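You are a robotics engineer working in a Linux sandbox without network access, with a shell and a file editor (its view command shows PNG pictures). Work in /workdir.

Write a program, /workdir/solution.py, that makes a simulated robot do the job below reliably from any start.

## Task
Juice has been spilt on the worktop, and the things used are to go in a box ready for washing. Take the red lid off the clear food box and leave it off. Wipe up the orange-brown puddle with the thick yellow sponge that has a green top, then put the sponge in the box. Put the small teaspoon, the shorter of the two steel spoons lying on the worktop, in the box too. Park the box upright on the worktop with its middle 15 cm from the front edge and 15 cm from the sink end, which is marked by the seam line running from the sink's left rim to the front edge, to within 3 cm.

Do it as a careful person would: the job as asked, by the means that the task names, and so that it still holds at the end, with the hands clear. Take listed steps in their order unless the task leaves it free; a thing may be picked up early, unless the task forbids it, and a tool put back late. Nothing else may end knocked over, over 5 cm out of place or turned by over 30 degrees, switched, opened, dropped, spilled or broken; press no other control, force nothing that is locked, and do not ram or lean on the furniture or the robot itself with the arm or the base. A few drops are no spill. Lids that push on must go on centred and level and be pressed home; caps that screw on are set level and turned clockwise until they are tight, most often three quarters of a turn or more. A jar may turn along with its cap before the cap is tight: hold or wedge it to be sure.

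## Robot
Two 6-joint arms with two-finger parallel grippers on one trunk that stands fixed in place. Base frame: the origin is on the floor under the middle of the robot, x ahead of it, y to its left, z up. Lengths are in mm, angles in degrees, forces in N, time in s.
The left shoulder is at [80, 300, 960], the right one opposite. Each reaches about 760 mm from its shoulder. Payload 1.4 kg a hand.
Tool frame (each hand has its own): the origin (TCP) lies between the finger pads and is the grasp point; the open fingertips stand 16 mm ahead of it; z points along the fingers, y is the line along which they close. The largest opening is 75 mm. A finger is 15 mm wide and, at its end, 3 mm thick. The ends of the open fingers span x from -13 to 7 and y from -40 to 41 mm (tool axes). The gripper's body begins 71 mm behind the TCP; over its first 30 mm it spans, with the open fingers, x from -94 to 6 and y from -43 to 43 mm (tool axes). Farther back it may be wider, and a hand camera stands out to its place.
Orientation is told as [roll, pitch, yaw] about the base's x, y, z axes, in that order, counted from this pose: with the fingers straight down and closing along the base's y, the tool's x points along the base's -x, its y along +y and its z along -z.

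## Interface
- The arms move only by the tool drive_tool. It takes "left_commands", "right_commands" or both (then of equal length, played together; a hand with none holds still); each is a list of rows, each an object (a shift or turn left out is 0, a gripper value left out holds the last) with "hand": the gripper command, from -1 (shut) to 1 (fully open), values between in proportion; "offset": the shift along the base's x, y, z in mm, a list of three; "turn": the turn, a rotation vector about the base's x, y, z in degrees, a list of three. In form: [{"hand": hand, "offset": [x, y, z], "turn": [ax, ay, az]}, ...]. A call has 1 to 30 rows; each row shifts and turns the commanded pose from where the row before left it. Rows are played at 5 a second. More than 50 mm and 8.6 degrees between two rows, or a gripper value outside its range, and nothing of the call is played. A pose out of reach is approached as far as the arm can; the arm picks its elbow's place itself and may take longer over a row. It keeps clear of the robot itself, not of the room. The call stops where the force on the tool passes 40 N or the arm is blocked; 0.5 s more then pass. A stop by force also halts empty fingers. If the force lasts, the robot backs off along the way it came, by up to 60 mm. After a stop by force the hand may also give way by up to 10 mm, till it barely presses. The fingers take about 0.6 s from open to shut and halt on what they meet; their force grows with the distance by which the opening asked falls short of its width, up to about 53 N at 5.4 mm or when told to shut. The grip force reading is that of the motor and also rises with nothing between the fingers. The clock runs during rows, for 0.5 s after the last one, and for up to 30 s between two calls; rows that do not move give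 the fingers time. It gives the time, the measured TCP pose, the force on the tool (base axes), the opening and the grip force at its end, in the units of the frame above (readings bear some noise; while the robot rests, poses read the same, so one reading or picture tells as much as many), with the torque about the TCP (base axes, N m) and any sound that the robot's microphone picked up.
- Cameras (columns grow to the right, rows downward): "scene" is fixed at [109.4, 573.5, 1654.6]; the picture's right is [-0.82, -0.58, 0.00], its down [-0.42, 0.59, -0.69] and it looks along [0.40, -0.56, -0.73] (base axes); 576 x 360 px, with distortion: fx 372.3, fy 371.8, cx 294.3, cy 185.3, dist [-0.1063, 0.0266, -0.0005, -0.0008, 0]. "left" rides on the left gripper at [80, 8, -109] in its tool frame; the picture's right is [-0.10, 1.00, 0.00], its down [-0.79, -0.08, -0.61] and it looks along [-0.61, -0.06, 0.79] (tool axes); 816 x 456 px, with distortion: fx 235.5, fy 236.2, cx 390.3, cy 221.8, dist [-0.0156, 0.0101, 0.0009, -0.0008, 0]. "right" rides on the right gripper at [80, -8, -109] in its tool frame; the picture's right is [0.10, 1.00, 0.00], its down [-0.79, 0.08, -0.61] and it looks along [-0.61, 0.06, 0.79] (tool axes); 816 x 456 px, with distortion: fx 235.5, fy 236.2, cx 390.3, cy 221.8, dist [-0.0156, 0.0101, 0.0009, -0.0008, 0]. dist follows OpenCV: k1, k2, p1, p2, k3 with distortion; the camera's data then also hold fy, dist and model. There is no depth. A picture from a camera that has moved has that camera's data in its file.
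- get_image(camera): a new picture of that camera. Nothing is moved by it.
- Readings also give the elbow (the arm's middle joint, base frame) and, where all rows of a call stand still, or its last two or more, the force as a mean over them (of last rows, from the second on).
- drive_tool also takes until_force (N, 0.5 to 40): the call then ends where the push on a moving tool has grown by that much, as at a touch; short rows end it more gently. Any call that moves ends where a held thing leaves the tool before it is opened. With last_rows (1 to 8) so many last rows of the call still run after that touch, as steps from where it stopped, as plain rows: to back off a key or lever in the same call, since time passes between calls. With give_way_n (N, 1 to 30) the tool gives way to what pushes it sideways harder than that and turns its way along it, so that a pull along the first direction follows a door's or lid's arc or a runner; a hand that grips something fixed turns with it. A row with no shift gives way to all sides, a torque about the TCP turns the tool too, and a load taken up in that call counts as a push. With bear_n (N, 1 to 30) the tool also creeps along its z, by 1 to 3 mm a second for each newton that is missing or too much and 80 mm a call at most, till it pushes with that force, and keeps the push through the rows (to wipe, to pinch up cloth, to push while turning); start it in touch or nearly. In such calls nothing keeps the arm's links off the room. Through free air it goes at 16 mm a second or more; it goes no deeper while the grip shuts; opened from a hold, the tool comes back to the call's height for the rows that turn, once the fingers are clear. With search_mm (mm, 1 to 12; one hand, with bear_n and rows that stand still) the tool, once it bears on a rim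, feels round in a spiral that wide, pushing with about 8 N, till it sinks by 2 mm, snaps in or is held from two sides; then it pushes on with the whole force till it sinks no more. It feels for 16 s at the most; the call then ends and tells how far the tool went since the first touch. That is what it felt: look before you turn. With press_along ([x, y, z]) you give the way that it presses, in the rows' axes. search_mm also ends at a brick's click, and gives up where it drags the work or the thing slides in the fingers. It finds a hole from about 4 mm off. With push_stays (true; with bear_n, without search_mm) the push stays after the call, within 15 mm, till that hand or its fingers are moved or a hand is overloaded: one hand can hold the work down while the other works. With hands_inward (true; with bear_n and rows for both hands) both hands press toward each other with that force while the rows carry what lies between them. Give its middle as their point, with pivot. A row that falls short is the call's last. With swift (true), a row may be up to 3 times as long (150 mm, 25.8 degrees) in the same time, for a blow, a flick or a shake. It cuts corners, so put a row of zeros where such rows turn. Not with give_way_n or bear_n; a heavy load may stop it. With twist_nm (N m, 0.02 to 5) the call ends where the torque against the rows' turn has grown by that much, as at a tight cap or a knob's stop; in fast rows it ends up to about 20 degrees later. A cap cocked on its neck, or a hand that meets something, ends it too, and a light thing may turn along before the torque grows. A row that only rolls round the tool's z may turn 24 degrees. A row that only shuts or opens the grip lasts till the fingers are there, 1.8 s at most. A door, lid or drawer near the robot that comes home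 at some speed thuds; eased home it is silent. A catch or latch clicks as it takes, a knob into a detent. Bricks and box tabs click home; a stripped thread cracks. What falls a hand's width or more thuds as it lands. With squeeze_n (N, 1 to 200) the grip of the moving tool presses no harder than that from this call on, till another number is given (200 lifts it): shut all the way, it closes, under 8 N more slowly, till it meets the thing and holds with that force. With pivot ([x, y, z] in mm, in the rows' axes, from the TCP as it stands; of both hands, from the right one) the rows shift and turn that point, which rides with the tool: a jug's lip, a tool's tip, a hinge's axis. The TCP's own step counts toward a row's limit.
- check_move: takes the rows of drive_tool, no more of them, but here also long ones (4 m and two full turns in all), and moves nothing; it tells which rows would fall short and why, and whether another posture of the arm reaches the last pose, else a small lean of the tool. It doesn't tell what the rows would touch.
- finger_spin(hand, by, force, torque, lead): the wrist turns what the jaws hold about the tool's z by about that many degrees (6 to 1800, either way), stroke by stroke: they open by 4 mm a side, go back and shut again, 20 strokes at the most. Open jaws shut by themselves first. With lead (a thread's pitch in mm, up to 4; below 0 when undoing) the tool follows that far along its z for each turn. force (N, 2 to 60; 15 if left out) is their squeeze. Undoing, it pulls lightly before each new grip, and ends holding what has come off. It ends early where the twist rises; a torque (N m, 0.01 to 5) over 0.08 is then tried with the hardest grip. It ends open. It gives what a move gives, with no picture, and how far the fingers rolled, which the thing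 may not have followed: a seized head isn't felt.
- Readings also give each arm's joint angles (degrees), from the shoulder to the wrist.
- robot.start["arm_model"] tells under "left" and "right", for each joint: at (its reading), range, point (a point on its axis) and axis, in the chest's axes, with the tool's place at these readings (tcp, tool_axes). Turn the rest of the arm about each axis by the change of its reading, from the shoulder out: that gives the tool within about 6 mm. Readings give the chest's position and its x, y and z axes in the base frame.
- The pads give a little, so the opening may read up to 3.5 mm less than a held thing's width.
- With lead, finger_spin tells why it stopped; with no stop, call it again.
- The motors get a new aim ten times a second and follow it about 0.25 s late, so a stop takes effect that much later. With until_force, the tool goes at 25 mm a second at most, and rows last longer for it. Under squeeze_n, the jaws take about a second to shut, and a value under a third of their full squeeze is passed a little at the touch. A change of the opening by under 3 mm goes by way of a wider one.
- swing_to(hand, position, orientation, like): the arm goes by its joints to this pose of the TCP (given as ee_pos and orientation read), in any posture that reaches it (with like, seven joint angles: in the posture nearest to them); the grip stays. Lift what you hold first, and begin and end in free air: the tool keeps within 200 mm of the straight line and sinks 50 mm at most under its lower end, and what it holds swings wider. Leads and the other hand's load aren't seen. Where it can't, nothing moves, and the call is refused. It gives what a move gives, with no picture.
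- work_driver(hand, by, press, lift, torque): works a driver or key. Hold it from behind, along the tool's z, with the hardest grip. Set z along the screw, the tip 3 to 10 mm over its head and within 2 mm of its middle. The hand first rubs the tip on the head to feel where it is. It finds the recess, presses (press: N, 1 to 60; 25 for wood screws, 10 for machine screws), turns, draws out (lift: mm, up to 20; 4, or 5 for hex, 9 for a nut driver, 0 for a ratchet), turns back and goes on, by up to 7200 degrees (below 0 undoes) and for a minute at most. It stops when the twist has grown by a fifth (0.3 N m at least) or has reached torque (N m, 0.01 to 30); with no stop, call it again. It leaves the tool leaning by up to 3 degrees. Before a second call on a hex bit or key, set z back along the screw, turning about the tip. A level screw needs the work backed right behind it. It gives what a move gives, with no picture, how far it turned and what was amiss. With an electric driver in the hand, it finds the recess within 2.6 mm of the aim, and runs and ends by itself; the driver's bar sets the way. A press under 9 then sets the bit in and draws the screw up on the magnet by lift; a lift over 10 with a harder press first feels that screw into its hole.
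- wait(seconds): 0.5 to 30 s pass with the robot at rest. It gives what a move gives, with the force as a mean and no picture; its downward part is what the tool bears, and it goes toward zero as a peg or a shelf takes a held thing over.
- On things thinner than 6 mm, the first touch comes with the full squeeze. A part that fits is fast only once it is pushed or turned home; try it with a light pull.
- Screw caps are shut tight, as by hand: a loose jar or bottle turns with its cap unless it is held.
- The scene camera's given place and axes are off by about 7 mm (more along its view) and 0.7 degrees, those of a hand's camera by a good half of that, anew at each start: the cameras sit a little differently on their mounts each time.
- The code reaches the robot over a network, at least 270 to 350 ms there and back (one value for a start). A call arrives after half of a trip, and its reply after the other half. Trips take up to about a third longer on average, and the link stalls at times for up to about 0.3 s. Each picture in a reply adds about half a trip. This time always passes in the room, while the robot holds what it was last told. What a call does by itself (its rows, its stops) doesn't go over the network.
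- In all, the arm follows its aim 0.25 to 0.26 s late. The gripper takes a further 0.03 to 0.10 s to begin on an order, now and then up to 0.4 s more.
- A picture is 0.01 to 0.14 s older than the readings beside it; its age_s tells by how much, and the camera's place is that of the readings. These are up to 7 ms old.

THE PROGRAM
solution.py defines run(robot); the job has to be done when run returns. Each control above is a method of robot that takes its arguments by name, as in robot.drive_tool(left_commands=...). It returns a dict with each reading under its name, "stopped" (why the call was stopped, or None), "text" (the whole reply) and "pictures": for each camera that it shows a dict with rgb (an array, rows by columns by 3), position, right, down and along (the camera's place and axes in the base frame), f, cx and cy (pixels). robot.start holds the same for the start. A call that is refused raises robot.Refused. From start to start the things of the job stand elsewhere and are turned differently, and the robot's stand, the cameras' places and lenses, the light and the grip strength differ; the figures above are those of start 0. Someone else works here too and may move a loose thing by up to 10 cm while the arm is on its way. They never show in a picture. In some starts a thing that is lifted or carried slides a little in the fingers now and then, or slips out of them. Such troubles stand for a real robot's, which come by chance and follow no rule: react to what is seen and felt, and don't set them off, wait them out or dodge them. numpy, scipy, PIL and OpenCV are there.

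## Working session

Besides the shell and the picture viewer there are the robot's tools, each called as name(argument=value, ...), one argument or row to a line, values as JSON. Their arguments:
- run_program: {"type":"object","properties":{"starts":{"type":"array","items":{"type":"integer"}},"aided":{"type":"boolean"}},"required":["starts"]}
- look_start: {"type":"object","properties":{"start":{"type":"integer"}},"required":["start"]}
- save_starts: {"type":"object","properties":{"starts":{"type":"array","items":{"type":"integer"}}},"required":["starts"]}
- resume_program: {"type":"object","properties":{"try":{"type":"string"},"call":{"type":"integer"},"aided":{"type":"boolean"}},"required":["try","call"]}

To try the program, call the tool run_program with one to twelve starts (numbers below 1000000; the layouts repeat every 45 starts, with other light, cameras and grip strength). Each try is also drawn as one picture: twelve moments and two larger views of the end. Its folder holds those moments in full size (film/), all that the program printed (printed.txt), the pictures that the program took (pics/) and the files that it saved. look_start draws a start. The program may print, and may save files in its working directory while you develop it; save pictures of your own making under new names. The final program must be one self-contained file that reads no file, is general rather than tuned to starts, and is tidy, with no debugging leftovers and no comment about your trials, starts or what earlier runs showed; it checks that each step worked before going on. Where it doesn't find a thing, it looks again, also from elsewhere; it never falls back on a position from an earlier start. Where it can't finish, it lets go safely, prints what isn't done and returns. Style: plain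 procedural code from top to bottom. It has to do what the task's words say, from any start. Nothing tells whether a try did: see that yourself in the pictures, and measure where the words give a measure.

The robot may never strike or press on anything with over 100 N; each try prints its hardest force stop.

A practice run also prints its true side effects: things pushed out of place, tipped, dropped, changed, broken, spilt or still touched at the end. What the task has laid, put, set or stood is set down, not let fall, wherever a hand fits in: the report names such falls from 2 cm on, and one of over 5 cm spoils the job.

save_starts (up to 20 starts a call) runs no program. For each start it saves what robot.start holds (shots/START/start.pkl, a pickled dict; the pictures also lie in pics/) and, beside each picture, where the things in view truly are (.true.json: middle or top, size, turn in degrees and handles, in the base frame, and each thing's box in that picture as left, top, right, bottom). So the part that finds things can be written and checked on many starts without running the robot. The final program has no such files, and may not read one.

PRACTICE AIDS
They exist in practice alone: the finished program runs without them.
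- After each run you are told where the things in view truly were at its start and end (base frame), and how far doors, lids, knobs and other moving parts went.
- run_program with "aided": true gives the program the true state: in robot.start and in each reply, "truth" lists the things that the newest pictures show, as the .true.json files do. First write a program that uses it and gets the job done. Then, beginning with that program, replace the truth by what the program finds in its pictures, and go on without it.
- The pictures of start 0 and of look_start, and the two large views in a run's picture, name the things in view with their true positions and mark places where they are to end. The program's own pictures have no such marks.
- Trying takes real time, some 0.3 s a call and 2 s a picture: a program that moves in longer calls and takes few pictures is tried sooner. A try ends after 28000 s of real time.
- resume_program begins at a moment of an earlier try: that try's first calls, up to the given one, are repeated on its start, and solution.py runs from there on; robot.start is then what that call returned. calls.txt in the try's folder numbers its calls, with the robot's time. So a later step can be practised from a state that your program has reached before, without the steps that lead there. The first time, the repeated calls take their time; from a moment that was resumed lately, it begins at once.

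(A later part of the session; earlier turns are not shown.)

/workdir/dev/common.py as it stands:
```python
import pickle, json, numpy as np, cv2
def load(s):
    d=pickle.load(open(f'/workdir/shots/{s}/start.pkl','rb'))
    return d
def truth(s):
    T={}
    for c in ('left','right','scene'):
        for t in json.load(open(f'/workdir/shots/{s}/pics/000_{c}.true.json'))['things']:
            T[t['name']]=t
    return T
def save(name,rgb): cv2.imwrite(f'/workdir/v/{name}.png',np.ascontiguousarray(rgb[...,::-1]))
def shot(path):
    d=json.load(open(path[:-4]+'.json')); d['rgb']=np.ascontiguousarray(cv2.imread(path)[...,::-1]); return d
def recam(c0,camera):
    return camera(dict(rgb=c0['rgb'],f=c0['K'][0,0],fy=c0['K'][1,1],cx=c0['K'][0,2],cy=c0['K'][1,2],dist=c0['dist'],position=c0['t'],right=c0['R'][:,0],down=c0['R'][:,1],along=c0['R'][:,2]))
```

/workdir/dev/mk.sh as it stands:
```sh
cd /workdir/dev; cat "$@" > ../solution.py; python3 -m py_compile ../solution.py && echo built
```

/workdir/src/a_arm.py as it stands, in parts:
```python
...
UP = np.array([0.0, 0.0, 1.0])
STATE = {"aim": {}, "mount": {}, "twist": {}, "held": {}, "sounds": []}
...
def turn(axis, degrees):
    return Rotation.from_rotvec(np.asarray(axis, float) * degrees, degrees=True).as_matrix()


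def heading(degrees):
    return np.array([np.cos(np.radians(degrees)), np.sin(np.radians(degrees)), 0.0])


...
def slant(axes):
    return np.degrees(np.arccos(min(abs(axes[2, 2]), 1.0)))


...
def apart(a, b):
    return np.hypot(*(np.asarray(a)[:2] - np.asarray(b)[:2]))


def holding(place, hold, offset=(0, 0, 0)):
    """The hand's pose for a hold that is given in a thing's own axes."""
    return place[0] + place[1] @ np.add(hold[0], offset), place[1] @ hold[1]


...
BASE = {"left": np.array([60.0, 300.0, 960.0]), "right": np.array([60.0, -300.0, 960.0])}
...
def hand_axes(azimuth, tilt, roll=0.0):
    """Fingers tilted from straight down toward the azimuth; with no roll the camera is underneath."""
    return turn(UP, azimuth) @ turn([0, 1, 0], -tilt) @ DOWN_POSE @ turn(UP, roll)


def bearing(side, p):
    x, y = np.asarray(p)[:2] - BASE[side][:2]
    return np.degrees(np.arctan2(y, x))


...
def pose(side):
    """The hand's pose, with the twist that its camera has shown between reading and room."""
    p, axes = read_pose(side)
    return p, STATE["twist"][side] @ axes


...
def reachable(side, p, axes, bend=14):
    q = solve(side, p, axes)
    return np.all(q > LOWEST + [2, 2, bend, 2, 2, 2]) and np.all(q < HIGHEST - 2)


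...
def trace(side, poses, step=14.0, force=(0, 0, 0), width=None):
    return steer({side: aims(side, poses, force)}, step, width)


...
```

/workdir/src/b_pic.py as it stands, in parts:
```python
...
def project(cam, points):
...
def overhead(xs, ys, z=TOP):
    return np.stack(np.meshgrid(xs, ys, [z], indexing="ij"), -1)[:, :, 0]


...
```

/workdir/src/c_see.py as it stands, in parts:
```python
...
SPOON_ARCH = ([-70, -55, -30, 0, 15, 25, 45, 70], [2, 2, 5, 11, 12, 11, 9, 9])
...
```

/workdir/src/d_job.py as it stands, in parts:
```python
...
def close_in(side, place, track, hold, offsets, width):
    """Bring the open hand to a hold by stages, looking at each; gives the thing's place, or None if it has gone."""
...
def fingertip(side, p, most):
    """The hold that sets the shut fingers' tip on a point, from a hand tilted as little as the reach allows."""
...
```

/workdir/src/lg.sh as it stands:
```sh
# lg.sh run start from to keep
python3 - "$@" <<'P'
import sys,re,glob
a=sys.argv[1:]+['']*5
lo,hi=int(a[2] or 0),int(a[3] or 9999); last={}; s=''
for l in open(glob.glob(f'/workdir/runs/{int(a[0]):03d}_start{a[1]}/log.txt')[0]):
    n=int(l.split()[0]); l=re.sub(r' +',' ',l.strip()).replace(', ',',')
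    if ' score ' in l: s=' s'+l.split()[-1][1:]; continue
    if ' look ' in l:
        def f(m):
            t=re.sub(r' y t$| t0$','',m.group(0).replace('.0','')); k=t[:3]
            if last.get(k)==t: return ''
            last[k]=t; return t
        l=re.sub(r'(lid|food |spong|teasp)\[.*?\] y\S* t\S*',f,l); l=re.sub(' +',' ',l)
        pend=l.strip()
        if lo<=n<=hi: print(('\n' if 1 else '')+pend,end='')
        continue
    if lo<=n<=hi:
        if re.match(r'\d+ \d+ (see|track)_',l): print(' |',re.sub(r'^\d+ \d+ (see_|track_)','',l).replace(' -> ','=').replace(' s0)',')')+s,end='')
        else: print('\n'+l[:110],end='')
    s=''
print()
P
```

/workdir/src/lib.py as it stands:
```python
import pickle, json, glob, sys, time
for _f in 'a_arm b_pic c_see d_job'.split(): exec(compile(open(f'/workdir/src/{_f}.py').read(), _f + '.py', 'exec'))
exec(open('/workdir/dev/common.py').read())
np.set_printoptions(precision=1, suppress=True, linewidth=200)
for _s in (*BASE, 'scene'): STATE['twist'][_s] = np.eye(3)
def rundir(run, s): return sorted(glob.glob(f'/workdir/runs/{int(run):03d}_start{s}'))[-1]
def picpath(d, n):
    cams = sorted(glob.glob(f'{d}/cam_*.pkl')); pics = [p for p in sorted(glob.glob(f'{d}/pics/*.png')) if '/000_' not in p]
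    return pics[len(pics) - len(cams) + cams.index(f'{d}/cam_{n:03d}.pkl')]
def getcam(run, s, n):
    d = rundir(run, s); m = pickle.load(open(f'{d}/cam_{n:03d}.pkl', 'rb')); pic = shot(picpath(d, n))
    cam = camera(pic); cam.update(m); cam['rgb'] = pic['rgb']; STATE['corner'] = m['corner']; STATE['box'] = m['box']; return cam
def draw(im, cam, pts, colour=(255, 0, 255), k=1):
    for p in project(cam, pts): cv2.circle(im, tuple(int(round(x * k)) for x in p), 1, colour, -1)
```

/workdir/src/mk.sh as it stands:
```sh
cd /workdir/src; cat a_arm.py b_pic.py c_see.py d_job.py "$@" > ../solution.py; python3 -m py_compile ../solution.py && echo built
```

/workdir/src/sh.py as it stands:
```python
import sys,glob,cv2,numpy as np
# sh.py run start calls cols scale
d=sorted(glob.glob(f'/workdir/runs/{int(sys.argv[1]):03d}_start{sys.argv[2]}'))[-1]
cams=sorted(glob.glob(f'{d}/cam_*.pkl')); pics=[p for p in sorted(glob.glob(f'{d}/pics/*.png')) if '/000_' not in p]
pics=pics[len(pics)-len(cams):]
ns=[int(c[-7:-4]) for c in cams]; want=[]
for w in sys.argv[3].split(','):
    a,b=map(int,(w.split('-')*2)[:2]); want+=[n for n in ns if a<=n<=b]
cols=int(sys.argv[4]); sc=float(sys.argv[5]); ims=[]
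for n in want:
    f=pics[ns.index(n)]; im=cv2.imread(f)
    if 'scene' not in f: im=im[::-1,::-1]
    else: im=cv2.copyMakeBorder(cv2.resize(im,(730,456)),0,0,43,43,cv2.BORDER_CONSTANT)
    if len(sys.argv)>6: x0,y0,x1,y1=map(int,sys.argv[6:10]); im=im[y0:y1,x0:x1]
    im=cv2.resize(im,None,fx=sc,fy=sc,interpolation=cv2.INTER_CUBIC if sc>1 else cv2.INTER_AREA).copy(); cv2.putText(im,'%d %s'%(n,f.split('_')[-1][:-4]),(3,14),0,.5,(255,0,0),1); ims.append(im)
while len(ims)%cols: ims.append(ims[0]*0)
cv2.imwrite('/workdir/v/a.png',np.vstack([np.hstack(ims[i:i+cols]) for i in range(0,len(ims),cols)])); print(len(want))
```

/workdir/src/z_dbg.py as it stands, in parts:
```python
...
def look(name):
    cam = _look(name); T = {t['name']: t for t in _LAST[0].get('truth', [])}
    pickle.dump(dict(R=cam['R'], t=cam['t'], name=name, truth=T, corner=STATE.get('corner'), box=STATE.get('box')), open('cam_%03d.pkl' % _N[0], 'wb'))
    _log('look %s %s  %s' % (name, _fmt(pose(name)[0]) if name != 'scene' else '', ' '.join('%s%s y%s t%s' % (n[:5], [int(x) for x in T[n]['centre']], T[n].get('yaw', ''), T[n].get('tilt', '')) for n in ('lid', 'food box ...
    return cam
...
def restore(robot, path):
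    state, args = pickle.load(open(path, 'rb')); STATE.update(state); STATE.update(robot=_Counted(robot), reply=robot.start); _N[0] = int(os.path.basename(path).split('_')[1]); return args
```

View /workdir/v/a.png

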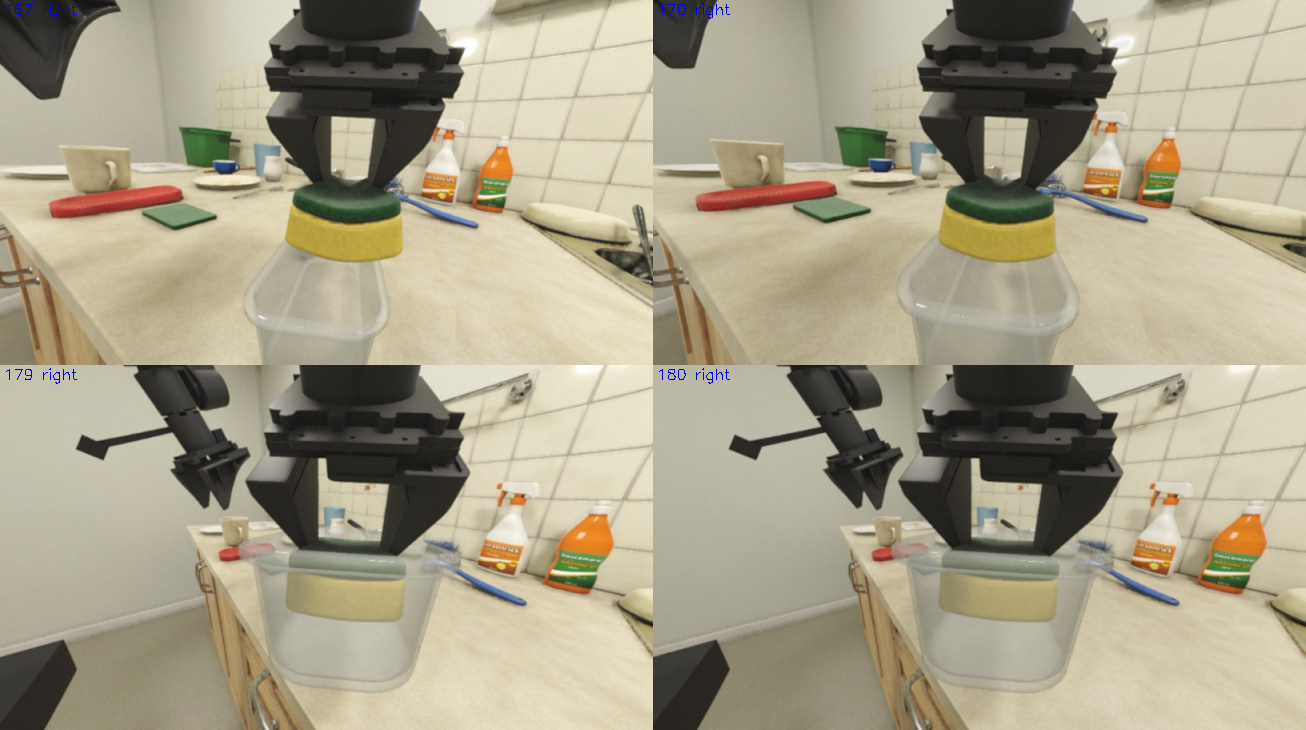

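```bash
cd /workdir/src; sh lg.sh 52 76 115 330 | cut -c1-170 | head -120
```

```text
116 192 grip left 30 -> 29.9 f0.1 at [436,93,964]
120 197 look left [426,71,1037] food [450,52,930] y19 | box=([450,58,933] y20) s.53
120 197 put_box -> ([450,58,933] y20 s0)
121 201 > wipe_puddle([[496,-98,900],arr(2529,3)])
121 201 > take_sponge([656,-128,900])
122 203 grip right 75 -> 75.0 f0.0 at [402,-372,1092]
124 205 look right [503,-168,1079] | sponge=([655,-117,922] y58) s.95
124 205 > drag(right,([655,-117,922] y58 s0),track_sponge,[0,-13.04,13],75,[-50,-15,0],-40.69)
126 209 look right [618,-138,1016] | sponge=([652,-114,925] y60) s.97
129 212 look right [656,-124,972] | sponge=([652,-111,922] y60) s.98
133 221 grip right 75 -> 75.0 f0.0 at [608,-126,973]
136 226 look right [496,-166,1060] spong[611,-130,916] | sponge=([608,-132,924] y-159) s.96
139 230 look right [564,-150,1000] | sponge=([609,-132,924] y22) s.97
142 233 look right [599,-137,966] | sponge=([609,-131,920] y23) s.84
145 238 grip right 28 -> 29.5 f10.6 at [611,-132,931]
146 240 take_sponge -> ([0,0,10] y180 s42)
149 243 look right [466,-121,1028] spong[468,-121,1013] | juice=[arr(1849,3)]
149 243 > wipe(arr(1849,3))
152 248 !! ['right'] stopped in row 5 (right hand): the held thing left the tool; the commanded pose is now th
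156 253 look right [487,-120,1032] spong[489,-120,1017] | juice=[arr(2073,3)]
156 253 > wipe(arr(2073,3))
159 259 !! ['right'] stopped in row 6 (right hand): the held thing left the tool; the commanded pose is now th
163 263 look right [486,-121,1033] spong[488,-121,1017] | juice=[arr(2099,3)]
163 263 > wipe(arr(2099,3))
167 270 !! ['right'] stopped in row 4 (right hand): the held thing left the tool; the commanded pose is now th
177 288 look right [482,-119,1030] spong[484,-118,1014] | juice=[]
177 288 wipe_puddle -> ([0,0,10] y180 s42)
177 288 > load_sponge(([0,0,10] y180 s42))
179 291 look right [450,56,1019] spong[455,58,1002] | box=([451,54,934] y20) s.26
182 294 look right [449,53,1002] spong[456,53,985] | box=([448,54,936] y19) s.28
187 303 grip right 64 -> 63.6 f0.0 at [450,54,977]
190 306 look right [392,6,1061] spong[458,56,920] | box=([449,50,936] y21) s.54
191 306 look right [392,6,1061] | load=[5712,0]
192 311 > load_spoon()
192 311 > take_spoon([633,218,900])
193 312 grip left 75 -> 74.6 f0.0 at [391,409,1089]
195 314 look left [519,232,1065] | box=([452,56,931] y22) s.19 | spoon=([679,250,905] y-74) s.51
195 314 spoon_hold -> None
195 314 > drag(left,([679,250,905] y-74 s0),track_spoon,[-9,6,4],60,[-60,5,0],0)
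198 320 look left [634,262,993] | spoon=([670,255,909] y-75) s.56
201 323 look left [664,266,945] | spoon=([661,250,912] y-70) s.55
205 331 grip left 75 -> 74.8 f0.0 at [587,266,941]
208 336 look left [507,266,1079] | box=([450,58,933] y21) s.17 | spoon=([663,252,899] y-79) s.49
208 336 spoon_hold -> None
208 336 > drag(left,([663,252,899] y-79 s0),track_spoon,[-6,6,4],60,[-45,4,0],0)
211 341 look left [618,263,980] | spoon=([676,251,902] y-76) s.56
214 344 look left [672,259,940] | spoon=([668,250,905] y-70) s.55
218 353 grip left 75 -> 74.8 f0.1 at [616,259,940]
221 358 look left [506,263,1070] teasp[676,253,907] y-75 t5 | box=([449,60,932] y19) s.17 | spoon=([664,252,900] y-80) s.52
221 358 spoon_hold -> None
221 358 > drag(left,([664,252,900] y-80 s0),track_spoon,[-6,6,4],60,[-46,4,0],0)
224 363 look left [616,260,989] | spoon=([673,250,902] y-69) s.50
226 366 look left [666,256,939] | spoon=([669,248,903] y-69) s.59
230 374 grip left 75 -> 74.8 f0.0 at [618,259,938]
233 379 look left [506,266,1071] teasp[678,253,907] y-75 t13 | box=([448,59,932] y19) s.17 | spoon=([676,251,906] y-76) s.51
233 379 spoon_hold -> None
233 379 > drag(left,([676,251,906] y-76 s0),track_spoon,[-8,6,4],60,[-57,5,0],0)
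236 384 look left [630,261,990] | spoon=([671,254,908] y-75) s.60
239 388 look left [666,264,948] | spoon=([665,251,910] y-71) s.56
243 396 grip left 75 -> 74.8 f0.1 at [595,267,940]
246 401 look left [506,266,1066] | box=None s.16 | spoon=([678,250,905] y-76) s.51
246 401 spoon_hold -> None
246 401 > drag(left,([678,250,905] y-76 s0),track_spoon,[-8,6,4],60,[-60,5,0],0)
249 406 look left [631,258,991] | spoon=([670,254,908] y-74) s.57
251 408 look left [662,262,945] | spoon=([666,251,907] y-70) s.50
255 416 grip left 75 -> 75.0 f0.1 at [595,267,937]
258 421 look left [504,265,1067] | box=([454,54,928] y22) s.16 | spoon=([678,252,905] y-75) s.51
258 421 spoon_hold -> None
258 421 > drag(left,([678,252,905] y-75 s0),track_spoon,[-8,6,4],60,[-59,5,0],0)
261 426 look left [628,262,993] | spoon=([671,255,908] y-76) s.60
264 429 look left [664,265,942] | spoon=([669,252,908] y-74) s.50
268 437 grip left 75 -> 75.0 f0.1 at [602,267,942]
271 442 look left [506,267,1066] | box=([452,57,930] y21) s.17 | spoon=([678,252,905] y-76) s.50
271 442 spoon_hold -> None
271 442 > drag(left,([678,252,905] y-76 s0),track_spoon,[-8,6,4],60,[-60,5,0],0)
274 447 look left [630,265,993] | spoon=([673,253,907] y-76) s.61
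277 450 look left [668,262,941] | spoon=([665,250,909] y-71) s.52
281 458 grip left 75 -> 74.8 f0.1 at [590,265,939]
284 463 look left [504,265,1069] | box=([450,59,931] y19) s.18 | spoon=([680,251,905] y-76) s.51
284 463 spoon_hold -> None
284 463 > drag(left,([680,251,905] y-76 s0),track_spoon,[-8,6,4],60,[-61,5,0],0)
287 469 look left [630,262,985] | spoon=([675,255,905] y-76) s.62
290 472 look left [669,264,942] | spoon=([668,253,907] y-72) s.54
293 478 > let_go()
```

```bash
cd /workdir/src; python3 sh.py 52 76 195-214 3 0.6
```

```text
6
```

View /workdir/v/a.png

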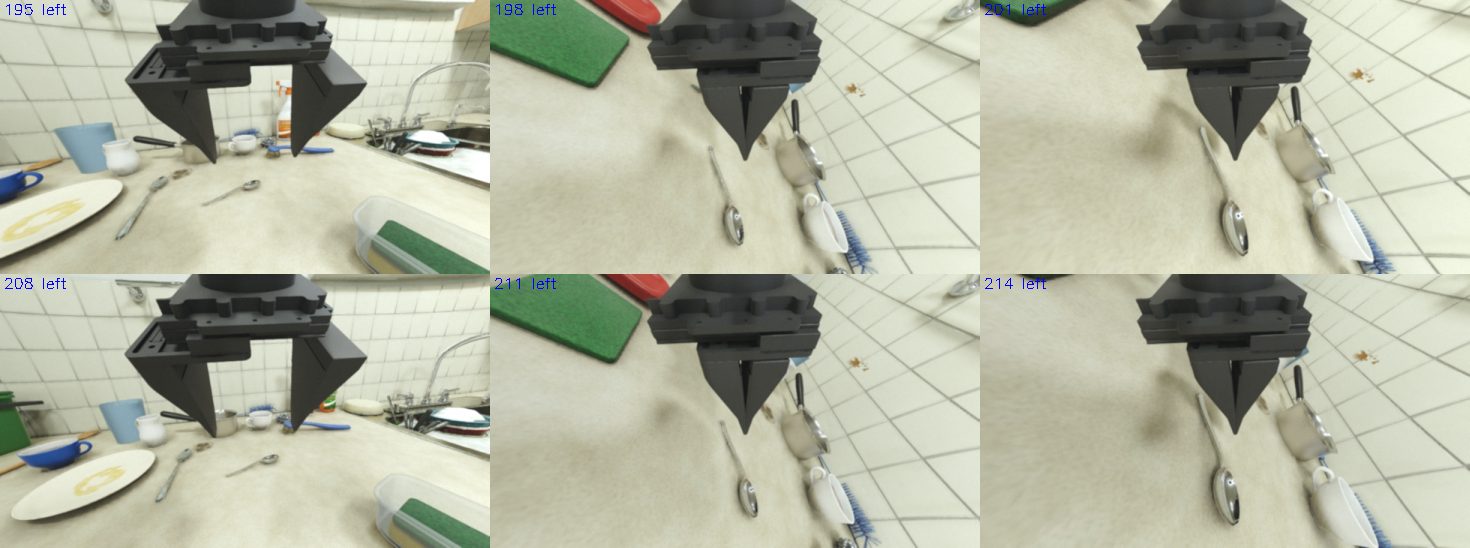

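```bash
cd /workdir/src; for d in /workdir/runs/05[0-2]_start* /workdir/runs/04[6-9]_start*; do n=$(grep -c 'drag(left' $d/log.txt 2>/dev/null); [ "$n" != "0" ] && echo $d $n; done; ls *.py; cat > /tmp/x.py <<'E'
exec(open('/workdir/src/lib.py').read())
for tilt in (28,33,38,43,48,55,60,70):
    out=[]
    for skew in (0,20,40,60,75):
        r=max([r for r in range(400,800,5) if reachable('left',np.array([60+r,300,916.]),hand_axes(skew,tilt))],default=0); out.append(r)
    print(tilt,out)
E
python3 /tmp/x.py
```

```text
/workdir/runs/050_start2 1
/workdir/runs/051_start12 1
/workdir/runs/051_start2 1
/workdir/runs/051_start5 1
/workdir/runs/051_start6 2
/workdir/runs/051_start8 1
/workdir/runs/052_start54 4
/workdir/runs/052_start55 3
/workdir/runs/052_start56 1
/workdir/runs/052_start60 1
/workdir/runs/052_start69 1
/workdir/runs/052_start76 8
/workdir/runs/046_start0
/workdir/runs/046_start13
/workdir/runs/046_start20
/workdir/runs/047_start0
/workdir/runs/047_start13
/workdir/runs/048_start0
a_arm.py
b_pic.py
c_see.py
d_job.py
ed.py
lib.py
sh.py
sm.py
t1.py
t10.py
t2.py
t3.py
t4.py
t5.py
t6.py
t7.py
t8.py
t9.py
z_dbg.py
28 [560, 560, 545, 520, 500]
33 [585, 580, 560, 530, 505]
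38 [610, 600, 580, 545, 510]
43 [630, 620, 595, 555, 515]
48 [650, 640, 615, 565, 515]
55 [680, 670, 635, 580, 520]
60 [700, 685, 655, 590, 525]
70 [730, 720, 685, 615, 525]
```

```bash
cd /workdir/src; for s in 54 55 56 60 69; do echo "== $s"; n=$(grep '> load_spoon' /workdir/runs/052_start$s/log.txt | head -1 | awk '{print $1}'); sh lg.sh 52 $s $n $((n+75)) | grep -v '^$' | sed 's/| box=[^|]*//' | cut -c1-120 | awk '/take_spoon ->/{print;exit}1' | grep -v 'grip left 75\|spoon_hold'; done
```

```text
== 54
174 287 > load_spoon()
174 287 > take_spoon([585,169,900])
177 291 look left [507,186,1056] | spoon=([604,195,902] y50) s.50
180 295 look left [573,174,980] teasp[684,189,907] y44 t18 | spoon=None s.24
184 301 look left [492,216,1068] teasp[711,190,907] y42 t5 | spoon=([700,198,901] y46) s.46
184 301 > drag(left,([700,198,901] y46 s0),track_spoon,[-14,-5,4],60,[-87,14,0],0)
187 307 look left [644,192,983] | spoon=([711,192,907] y35) s.50
190 310 look left [694,184,944] | spoon=([701,178,904] y32) s.31
197 324 look left [502,230,1068] teasp[711,184,907] y42 t18 | spoon=([713,184,905] y42) s.41
197 324 > drag(left,([713,184,905] y42 s0),track_spoon,[-15,-5,4],60,[-102,18,0],0)
200 329 look left [655,181,985] | spoon=([702,184,904] y38) s.50
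203 333 look left [684,174,944] | spoon=([682,168,905] y46) s.31
207 340 look left [500,221,1065] | spoon=([698,193,900] y45) s.44
207 340 > drag(left,([698,193,900] y45 s0),track_spoon,[-14,-5,4],60,[-86,14,0],0)
210 346 look left [642,189,984] | spoon=([712,184,905] y33) s.50
213 350 look left [692,177,939] | spoon=([697,170,902] y34) s.25
217 356 look left [499,226,1067] | spoon=([698,188,900] y45) s.43
217 356 > drag(left,([698,188,900] y45 s0),track_spoon,[-14,-5,4],60,[-87,15,0],0)
220 362 look left [641,186,983] | spoon=([715,185,904] y31) s.49
223 366 look left [695,178,941] | spoon=([701,175,902] y34) s.29
230 380 look left [501,223,1067] teasp[611,199,907] y45 t18 | spoon=([606,205,899] y46) s.49
233 385 look left [577,182,987] | spoon=([601,198,905] y42) s.48
236 388 look left [592,192,950] | spoon=([592,189,909] y43) s.51
240 395 grip left 0 -> 6.1 f46.6 at [584,186,917]
241 397 take_spoon -> [-5.00,37.20]
== 55
184 295 > load_spoon()
184 295 > take_spoon([583,268,900])
187 298 look left [508,272,1054] | spoon=None
189 300 look left [461,336,1091] | spoon=None
190 300 look scene | spoon=None
191 300 look right [401,-376,1090] | spoon=None s.17
193 304 look left [421,204,1118] | spoon=None
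195 307 look left [441,269,1039] | spoon=None
197 309 look left [514,275,1076] | spoon=None
199 311 look left [470,367,1067] | spoon=None
201 314 look left [472,178,1069] | spoon=([681,235,902] y-9) s.36
201 314 > drag(left,([681,235,902] y-9 s0),track_spoon,[-24,0,4],60,[-64,7,0],0)
204 319 look left [608,246,983] | spoon=([676,219,908] y-18) s.54
207 322 look left [644,230,945] | spoon=([671,217,909] y-17) s.56
214 335 look left [505,253,1079] | spoon=None
216 337 look left [449,341,1102] | spoon=None
217 337 look scene | spoon=None
218 337 look right [400,-376,1090] | spoon=([810,368,898] y-99) s.30
220 342 look left [452,160,1118] | spoon=None
222 345 look left [541,352,1078] | spoon=None
224 347 look left [488,336,1114] | spoon=None
226 349 look left [522,415,1098] | spoon=None
228 352 look left [514,265,1103] | spoon=None
230 354 look left [456,414,1123] | spoon=None
232 356 look left [511,262,1111] | spoon=([686,238,901] y-13) s.43
232 356 > drag(left,([686,238,901] y-13 s0),track_spoon,[-24,1,4],60,[-68,7,0],0)
235 361 look left [610,249,992] | spoon=([682,221,905] y-17) s.56
237 364 look left [649,230,942] | spoon=([674,213,908] y-16) s.58
244 376 look left [504,256,1069] | spoon=None
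246 378 look left [453,345,1101] | spoon=None
247 378 look scene | spoon=None
248 378 look right [400,-376,1090] | spoon=None
250 383 look left [402,168,1129] | spoon=None
252 385 look left [453,252,1047] | spoon=None
254 387 look left [492,264,1089] | spoon=None
256 389 look left [503,354,1067] | spoon=None
258 392 look left [468,169,1080] | spoon=([682,230,903] y-21) s.37
258 392 > drag(left,([682,230,903] y-21 s0),track_spoon,[-23,2,4],60,[-65,7,0],0)
== 56
192 314 > load_spoon()
192 314 > take_spoon([630,168,900])
195 318 look left [473,203,1078] | spoon=([656,168,901] y-172) s.51
195 318 > drag(left,([656,168,901] y-172 s0),track_spoon,[22,2,4],60,[-49,11,0],0)
198 323 look left [583,173,988] | spoon=([665,166,906] y-163) s.57
201 327 look left [637,159,946] | spoon=([667,156,907] y-162) s.54
208 341 look left [496,203,1073] teasp[634,175,907] y-166 t13 | spoon=([620,175,903] y-169) s.56
211 344 look left [592,167,997] | spoon=([616,175,904] y-168) s.59
214 348 look left [615,175,948] | spoon=([611,175,908] y-166) s.73
218 357 grip left 0 -> 0.0 f43.2 at [614,179,922]
223 363 look left [514,197,1076] teasp[632,181,907] y-166 t18 | spoon=([656,169,900] y-174) s.47
226 367 look left [623,170,988] | spoon=([642,184,901] y-167) s.54
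229 370 look left [638,186,937] | spoon=([622,184,903] y-169) s.69
233 376 look left [502,203,1094] | spoon=None
235 378 look left [414,350,1136] | spoon=([614,182,903] y-179) s.41
238 383 look left [589,182,1000] | spoon=([619,184,904] y-164) s.62
241 386 look left [613,185,959] | spoon=([610,180,904] y-168) s.73
245 395 grip left 0 -> 5.5 f23.2 at [611,181,912]
246 397 take_spoon -> [5.00,36.53]
== 60
255 423 > load_spoon()
255 423 > take_spoon([585,216,900])
258 426 look left [508,228,1058] | spoon=None
260 429 look left [481,287,1104] | spoon=None
261 429 look scene | spoon=([687,157,901] y-2) s.45
262 429 look right [402,-374,1086] | spoon=None
264 433 look left [468,106,1127] | spoon=None
266 436 look left [500,179,1058] | spoon=([700,154,902] y10) s.41
266 436 > drag(left,([700,154,902] y10 s0),track_spoon,[-22,-2,4],60,[-94,22,0],0)
269 441 look left [628,160,987] | spoon=([683,156,900] y1) s.41
272 444 look left [654,157,940] | spoon=([690,156,901] y1) s.44
279 459 look left [529,194,1053] teasp[611,178,907] y-1 | spoon=None
281 461 look left [470,284,1118] | spoon=([623,185,900] y3) s.46
284 465 look left [594,190,980] | spoon=([619,177,907] y7) s.43
287 468 look left [607,177,947] | spoon=([608,174,913] y5) s.48
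291 478 grip left 0 -> 5.4 f18.6 at [602,173,932]
292 479 take_spoon -> [-5.00,33.54]
== 69
176 289 > load_spoon()
176 289 > take_spoon([683,218,900])
179 292 look left [526,237,1081] | spoon=([699,258,902] y-122) s.45
179 292 > drag(left,([699,258,902] y-122 s0),track_spoon,[11,5,4],60,[-80,5,0],0)
182 298 look left [646,249,988] | spoon=([683,274,902] y-117) s.48
185 301 look left [673,262,939] teasp[681,274,907] y-115 t18 | spoon=([692,262,902] y-133) s.38
192 315 look left [541,270,1061] teasp[605,274,907] y-116 t5 | spoon=([611,269,904] y-109) s.50
195 320 look left [602,247,994] | spoon=([610,266,912] y-115) s.53
198 323 look left [614,264,968] | spoon=([599,270,912] y-116) s.64
202 332 grip left 0 -> 2.2 f21.4 at [600,275,924]
203 334 take_spoon -> [5.00,37.76]
```

```bash
cd /workdir/src; cat > sp.py <<'E'
exec(open('lib.py').read())
def spoon_cases(runs):
    out=[]
    for r in runs:
        for d in sorted(glob.glob(f'/workdir/runs/{r:03d}_start*')):
            s=int(d.split('start')[-1]); on=False
            for l in open(d+'/log.txt'):
                m=re.match(r'\s*(\d+).*(see|track)_spoon -> (None|\(\[(.*?)\] y(\S+))',l)
                if m: out.append((r,s,int(m[1]),m[2],None if m[3]=='None' else (np.array(eval(m[4]),float),turn(UP,float(m[5])))))
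    return out
def crop(cam,c,k=3,w=110,h=80,marks=()):
    u,v=project(cam,c)[0]; im=cv2.resize(cam['rgb'],None,fx=k,fy=k,interpolation=cv2.INTER_CUBIC)
    for pts,col in marks:
        for p in project(cam,pts): cv2.circle(im,tuple(int(round((x+.5)*k-.5)) for x in p),1,col,-1)
    return cv2.getRectSubPix(im,(2*w*k,2*h*k),(float(np.clip(u,0,800)*k),float(np.clip(v,0,450)*k)))[::-1,::-1].copy()
def sheet(ims,cols):
    while len(ims)%cols: ims.append(ims[0]*0)
    save('a',np.vstack([np.hstack(ims[i:i+cols]) for i in range(0,len(ims),cols)]))
E
cat > t11.py <<'E'
exec(open('sp.py').read())
C={(r,s,n):p for r,s,n,k,p in spoon_cases([52])}
ims=[]
for s,n in ((54,184),(54,187),(54,190),(54,203),(54,236),(76,195),(76,198),(76,201),(69,182),(69,185),(55,204),(55,207)):
    cam=getcam(52,s,n); p=C[52,s,n]
    x,angle=np.arange(-67,22,8.0),np.radians(np.arange(0,360,24))
    P=np.vstack([np.c_[x,0*x,np.interp(x,*SPOON_ARCH)],np.c_[20*np.cos(angle)+47,11*np.sin(angle),0*angle+8]])@p[1].T+p[0]
    im=crop(cam,p[0],2,95,95,[(P,(255,0,255))]); cv2.putText(im,f'{s} {n}',(3,14),0,.5,(255,0,0),1); ims.append(im)
    print(s,n,cam['truth'].get('teaspoon'))
sheet(ims,4)
E
python3 t11.py | cut -c1-260 | head -7
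```

```text
54 184 {'name': 'teaspoon', 'centre': [711.0, 190.0, 907.0], 'size': [140.0, 29.0, 14.0], 'yaw': 42.0, 'tilt': 5, 'foot_top_z': [899.0, 915.0], 'handles': [[696.0, 177.0, 907.0]]}
54 187 {'name': 'teaspoon', 'centre': [711.0, 190.0, 907.0], 'size': [140.0, 29.0, 14.0], 'yaw': 42.0, 'tilt': 5, 'foot_top_z': [899.0, 915.0], 'handles': [[696.0, 177.0, 907.0]]}
54 190 {'name': 'teaspoon', 'centre': [711.0, 190.0, 907.0], 'size': [140.0, 29.0, 14.0], 'yaw': 42.0, 'tilt': 5, 'foot_top_z': [899.0, 915.0], 'handles': [[696.0, 177.0, 907.0]]}
54 203 {'name': 'teaspoon', 'centre': [711.0, 184.0, 907.0], 'size': [140.0, 29.0, 14.0], 'yaw': 42.0, 'tilt': 18, 'foot_top_z': [896.0, 919.0], 'handles': [[697.0, 171.0, 907.0]]}
54 236 {'name': 'teaspoon', 'centre': [611.0, 199.0, 907.0], 'size': [140.0, 29.0, 14.0], 'yaw': 45.0, 'tilt': 18, 'foot_top_z': [896.0, 919.0], 'handles': [[598.0, 185.0, 907.0]]}
76 195 {'name': 'teaspoon', 'centre': [676.0, 253.0, 907.0], 'size': [140.0, 29.0, 14.0], 'yaw': -75.0, 'tilt': 0, 'foot_top_z': [900.0, 914.0], 'handles': [[671.0, 272.0, 907.0]]}
76 198 {'name': 'teaspoon', 'centre': [676.0, 253.0, 907.0], 'size': [140.0, 29.0, 14.0], 'yaw': -75.0, 'tilt': 0, 'foot_top_z': [900.0, 914.0], 'handles': [[671.0, 272.0, 907.0]]}
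```

View /workdir/v/a.png

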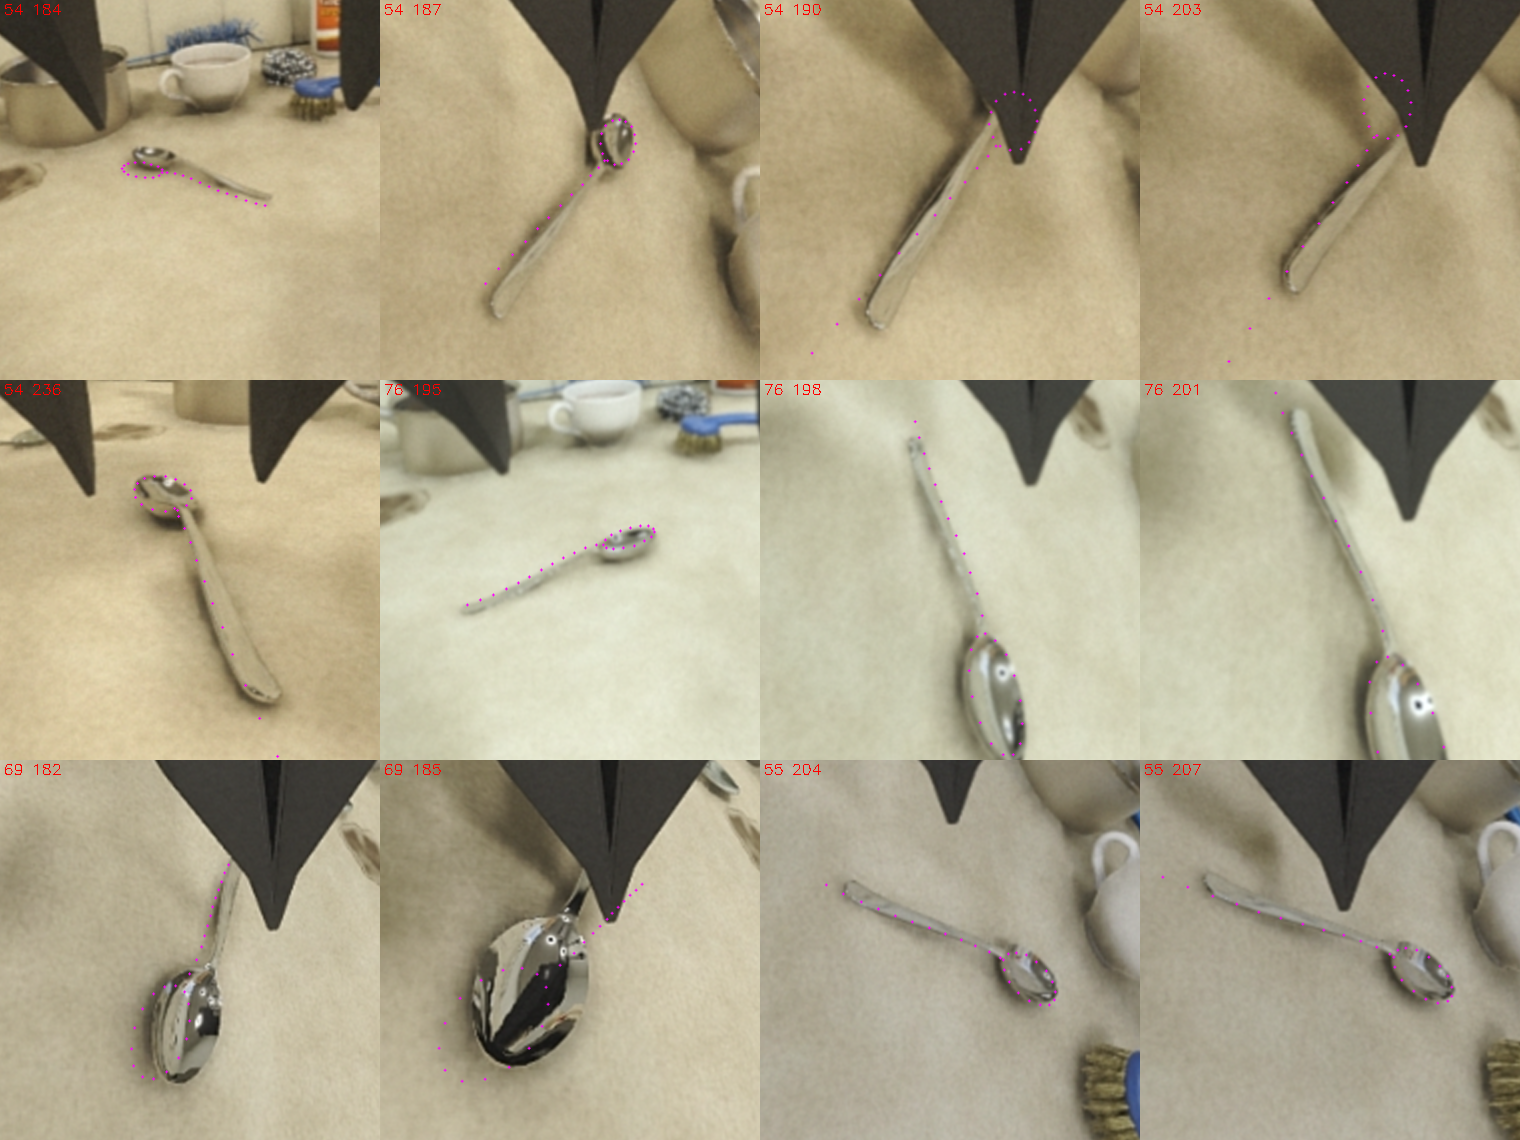

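```bash
cd /workdir/src; cat > /tmp/x.py <<'E'
exec(open('/workdir/src/lib.py').read())
rows=[]
for s in range(45):
    T=truth(s); t=T.get('teaspoon')
    if not t: print(s,'none'); continue
    c=np.array(t['centre']); b=T['food box']['centre'] if 'food box' in T else T['lid']['centre']
    off=(t['yaw']-bearing('left',c)+180)%360-180
    rows.append((round(apart(c,BASE['left'])),s,int(off),(c-b)[:2].astype(int).tolist(),round(apart(c,BASE['right']))))
for r in sorted(rows): print(r,end=' ')
print(); print({k:(v['size'],(np.array(v['centre'])-b).tolist(),v.get('yaw')) for k,v in T.items() if 'spoon' in k})
E
python3 /tmp/x.py
```

```text
(391, 32, 14, [-101, 145], 572) (418, 43, -10, [-68, 106], 601) (439, 39, -122, [-75, 142], 695) (449, 29, 33, [-62, 217], 723) (457, 30, 15, [-3, 184], 742) (460, 35, -153, [-9, 110], 681) (460, 41, -167, [-71, 114], 639) (483, 22, 81, [-36, 207], 694) (487, 4, 86, [-25, 152], 735) (490, 40, 111, [-23, 196], 732) (492, 14, -143, [3, 135], 635) (497, 36, 94, [34, 150], 739) (507, 18, -57, [-11, 208], 712) (509, 19, -153, [-1, 235], 775) (519, 20, 2, [-41, 252], 795) (530, 16, -138, [15, 224], 742) (535, 27, -46, [12, 183], 711) (556, 0, 78, [-4, 241], 811) (556, 44, 38, [37, 148], 740) (559, 26, -82, [98, 239], 848) (561, 28, -152, [-10, 91], 737) (566, 9, 57, [95, 189], 740) (571, 13, -175, [108, 240], 784) (576, 42, 143, [116, 178], 816) (582, 34, -38, [121, 222], 815) (584, 38, -2, [110, 122], 740) (590, 1, 120, [80, 266], 853) (597, 17, 153, [32, 223], 790) (599, 21, 138, [75, 173], 752) (612, 5, -80, [144, 199], 783) (618, 31, -70, [106, 203], 828) (624, 24, -112, [63, 223], 846) (625, 33, -64, [108, 159], 801) (632, 11, -153, [108, 170], 776) (634, 3, 1, [122, 199], 837) (634, 7, -64, [158, 160], 770) (638, 10, -12, [174, 127],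 824) (640, 15, 12, [164, 110], 775) (646, 6, 85, [118, 148], 771) (646, 23, 52, [135, 224], 863) (647, 2, -8, [122, 113], 783) (649, 12, 3, [165, 124], 755) (654, 25, -31, [123, 136], 769) (671, 8, 113, [109, 144], 862) (710, 37, 34, [137, 166], 838) 
{'teaspoon': ([140.0, 29.0, 14.0], [37.0, 148.0, -23.0], 28.0)}
```

```bash
cd /workdir/src; cat > /tmp/exp.py <<'E'

def drag(side, place, track, spot, most, shift, swing):
    p, axes = fingertip(side, place[0] + place[1] @ spot, most)
    hold = place[1].T @ (p - place[0]), place[1].T @ axes
    out = place[1].T @ heading(bearing(side, p))
    place = close_in(side, place, track, hold, (place[1].T @ UP * 70 - 40 * out, place[1].T @ UP * 22), 0)
    tip, axes = place[0] + place[1] @ spot, holding(place, hold)[1]
    stroke = [(tip + shift * s, turn(UP, swing * s) @ axes) for s in np.linspace(0, 1, 5)]
    stroke = [(p - 15 * axes[:, 2], axes) for p, axes in stroke]
    for f in (0, 2, 4):
        trace(side, stroke[:1], 10, -f * UP); print(f, stroke[0][0], pose(side)[0], slant(pose(side)[1]), STATE['reply'][side + '_force']); look(side)
    for k in (1, 2, 4):
        trace(side, stroke[k:k + 1], 10, -4 * UP); print(k, stroke[k][0], pose(side)[0], STATE['reply'][side + '_force']); look(side)
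    raise SystemExit
def run(robot):
    args = restore(robot, glob.glob('/workdir/runs/052_start76/st_195_drag.pkl')[0])
    try: drag(args[0], args[1], track_spoon, *args[2:])
    except SystemExit: pass
import glob
E
sh mk.sh z_dbg.py /tmp/exp.py
```

```text
built
```

resume_program(
  try="052_start76",
  call=195,
  aided=true,
)

```text
start 76: the program ran to its end; ended at 335 s after 18 calls; force stops 0; side effects: none; picture: runs/053_start76/film.png
truly, at the start (base frame, mm): food box middle [570.0, 50.0, 930.0], turned 0.0 degrees; sponge middle [656.0, -117.0, 916.0]; teaspoon middle [676.0, 253.0, 907.0], turned -75.0 degrees; worktop top [710.0, 520.0, 900.0], turned -90.0 degrees; scouring pad middle [480.0, 400.0, 905.0]; top kitchen drawer middle [572.0, 85.0, 777.0], slid to 0.0 (shut 0.0, open 475.0); lid middle [570.0, 50.0, 959.0], turned 0.0 degrees; second kitchen drawer middle [572.0, 85.0, 634.0], slid to 0.0 (shut 0.0, open 475.0)
truly, at the end (base frame, mm): food box middle [450.0, 52.0, 930.0], turned 19.0 degrees; sponge middle [458.0, 56.0, 920.0]; teaspoon middle [676.0, 253.0, 907.0], turned -75.0 degrees; worktop top [710.0, 520.0, 900.0], turned -90.0 degrees; scouring pad middle [480.0, 400.0, 905.0]; top kitchen drawer middle [572.0, 85.0, 777.0], slid to 0.0 (shut 0.0, open 475.0); plain spoon middle [706.0, 442.0, 905.0], turned -2.0 degrees; lid middle [448.0, 539.0, 913.0], turned -3.0 degrees; teacup middle [900.0, 200.0, 931.0], turned 110.0 degrees; second kitchen drawer middle [572.0, 85.0, 634.0], slid to 0.0 (shut 0.0, open 475.0); dish brush middle [825.0, 0.0, 920.0], turned 82.0 degrees; side plate middle [710.0, 600.0, 910.0], turned -60.0 degrees; milk pan middle [935.0, 420.0, 949.0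], turned 85.0 degrees; steel scourer middle [948.0, 80.0, 917.0], turned -90.0 degrees; milk jug middle [885.0, 585.0, 950.0], turned 60.0 degrees
truly, parts that move: top kitchen drawer slides from 0 (shut) to 475 (open) mm: 0 at the start, 0 to 0 on the way, 0 at the end; second kitchen drawer slides from 0 (shut) to 475 (open) mm: 0 at the start, 0 to 0 on the way, 0 at the end
0 [653.9 259.9 926.1] [654.3 261.7 922.7] 44.95077738899904 [8.3, 0.0, -0.7]
2 [653.9 259.9 926.1] [647.8 262.5 916.7] 42.9680385711291 [-8.3, -1.2, -0.6]
4 [653.9 259.9 926.1] [643.6 260.9 909.9] 41.75919990931598 [4.2, 0.5, 3.6]
1 [638.7 261.1 926.1] [635.9 263.5 909.7] [10.3, -0.9, 0.7]
2 [623.6 262.4 926.1] [619.5 264.5 909.9] [10.4, -0.3, 0.2]
4 [593.4 264.8 926.1] [588.3 265.9 909.5] [8.8, -1.3, 1.1]
```

```bash
cd /workdir/src; sh lg.sh 53 76; python3 sh.py 53 76 195-220 4 1.3 260 150 560 380
```

```text
198 319 look left [633,262,992] lid[448,539,913] y-3 t3 food [450,52,930] y19 spong[458,56,920] teasp[676,253,907] y-75 | spoon=([669,254,909] y-75) s.57
201 323 look left [663,266,947] | spoon=([662,250,912] y-71) s.57
203 325 look left [654,262,923]
205 326 look left [648,262,917]
207 328 look left [644,261,910]
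209 330 look left [636,264,910]
211 332 look left [620,264,910]
213 334 look left [588,266,910]
8
```

View /workdir/v/a.png

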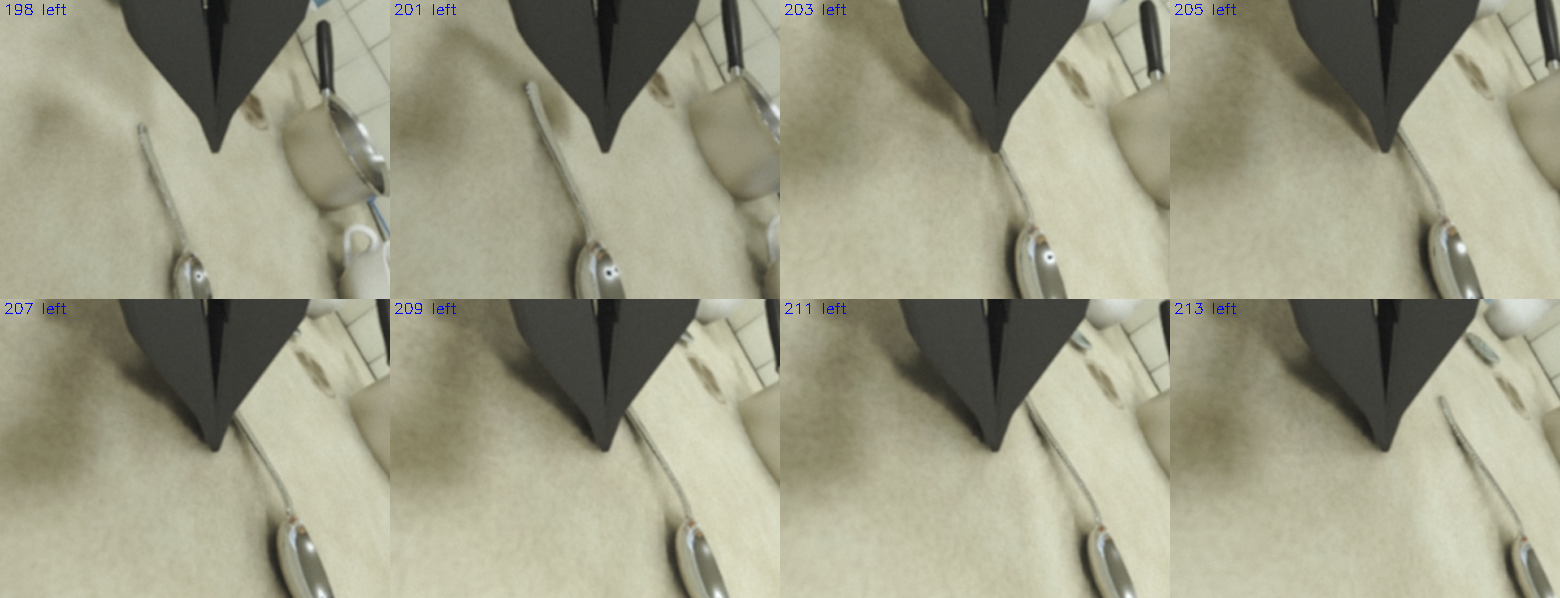

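```bash
cd /workdir/src; cat > t12.py <<'E'
exec(open('sp.py').read())
C=spoon_cases([49,50,51,52]); rows=[]
for r,s,n,k,p in C:
    if p is None: continue
    m=pickle.load(open(rundir(r,s)+f'/cam_{n:03d}.pkl','rb')); T=m['truth'].get('teaspoon')
    if not T: continue
    v=m['t']-p[0]; el=np.degrees(np.arcsin(v[2]/np.linalg.norm(v))); az=(np.degrees(np.arctan2(v[1],v[0]))-T['yaw'])%360
    rows.append((r,s,n,k,int(np.linalg.norm(v)),int(el),int(az),T['tilt']))
print(len(C),len(rows))
print('top',sorted([x for x in rows if x[7]<6],key=lambda x:-x[5])[:8])
print('side',sorted([x for x in rows if abs(abs(x[6]-180)-90)<35 and x[4]<190],key=lambda x:x[5])[:12])
E
python3 t12.py
```

```text
229 163
top [(50, 4, 193, 'see', 251, 54, 86, 0), (52, 76, 198, 'track', 202, 48, 282, 0), (51, 6, 184, 'track', 213, 46, 125, 0), (52, 61, 199, 'see', 272, 46, 324, 0), (52, 69, 192, 'see', 287, 46, 291, 5), (52, 76, 201, 'track', 139, 46, 288, 0), (52, 76, 214, 'track', 143, 46, 296, 0), (52, 76, 224, 'track', 217, 45, 277, 5)]
side [(51, 8, 185, 'track', 164, 40, 101, 0), (52, 76, 226, 'track', 147, 45, 301, 5), (52, 76, 251, 'track', 147, 45, 290, 13), (52, 76, 264, 'track', 147, 45, 287, 13), (52, 76, 277, 'track', 140, 45, 290, 13), (52, 76, 290, 'track', 143, 45, 290, 13), (52, 76, 201, 'track', 139, 46, 288, 0), (52, 76, 214, 'track', 143, 46, 296, 0), (52, 76, 239, 'track', 145, 46, 290, 13)]
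```

```bash
cd /workdir/src; cat > t13.py <<'E'
exec(open('sp.py').read())
C={(r,s,n):p for r,s,n,k,p in spoon_cases([50,51,52,53])}
ims=[]
for key in ((50,4,193),(52,76,198),(51,6,184),(52,76,201),(51,8,185),(52,69,198),(52,56,214),(52,60,287)):
    cam=getcam(*key); p=C[key]; T=cam['truth']['teaspoon']; R=turn(UP,T['yaw']); z=903
    c=cam['t']+(p[0]+[0,0,7]-cam['t'])*(z+7-cam['t'][2])/(p[0][2]+7-cam['t'][2])
    g=overhead(np.arange(-95,95,.25),np.arange(-30,30,.25),0)@R.T+c
    px=project(cam,g).astype(np.float32).reshape(len(g),-1,2); im=cv2.remap(cam['rgb'],px,None,cv2.INTER_CUBIC).transpose(1,0,2).copy()
    for x in range(-90,91,10): cv2.line(im,(int((x+95)*4),0),(int((x+95)*4),10 if x%70 else 30),(0,0,255),1)
    v=(cam['t']-c)@R; cv2.putText(im,f"{key} cam {v.round()} t{T['tilt']}",(3,230),0,.5,(255,0,0),1); ims.append(im)
sheet(ims,2)
E
python3 t13.py
```

```text
(no output)
```

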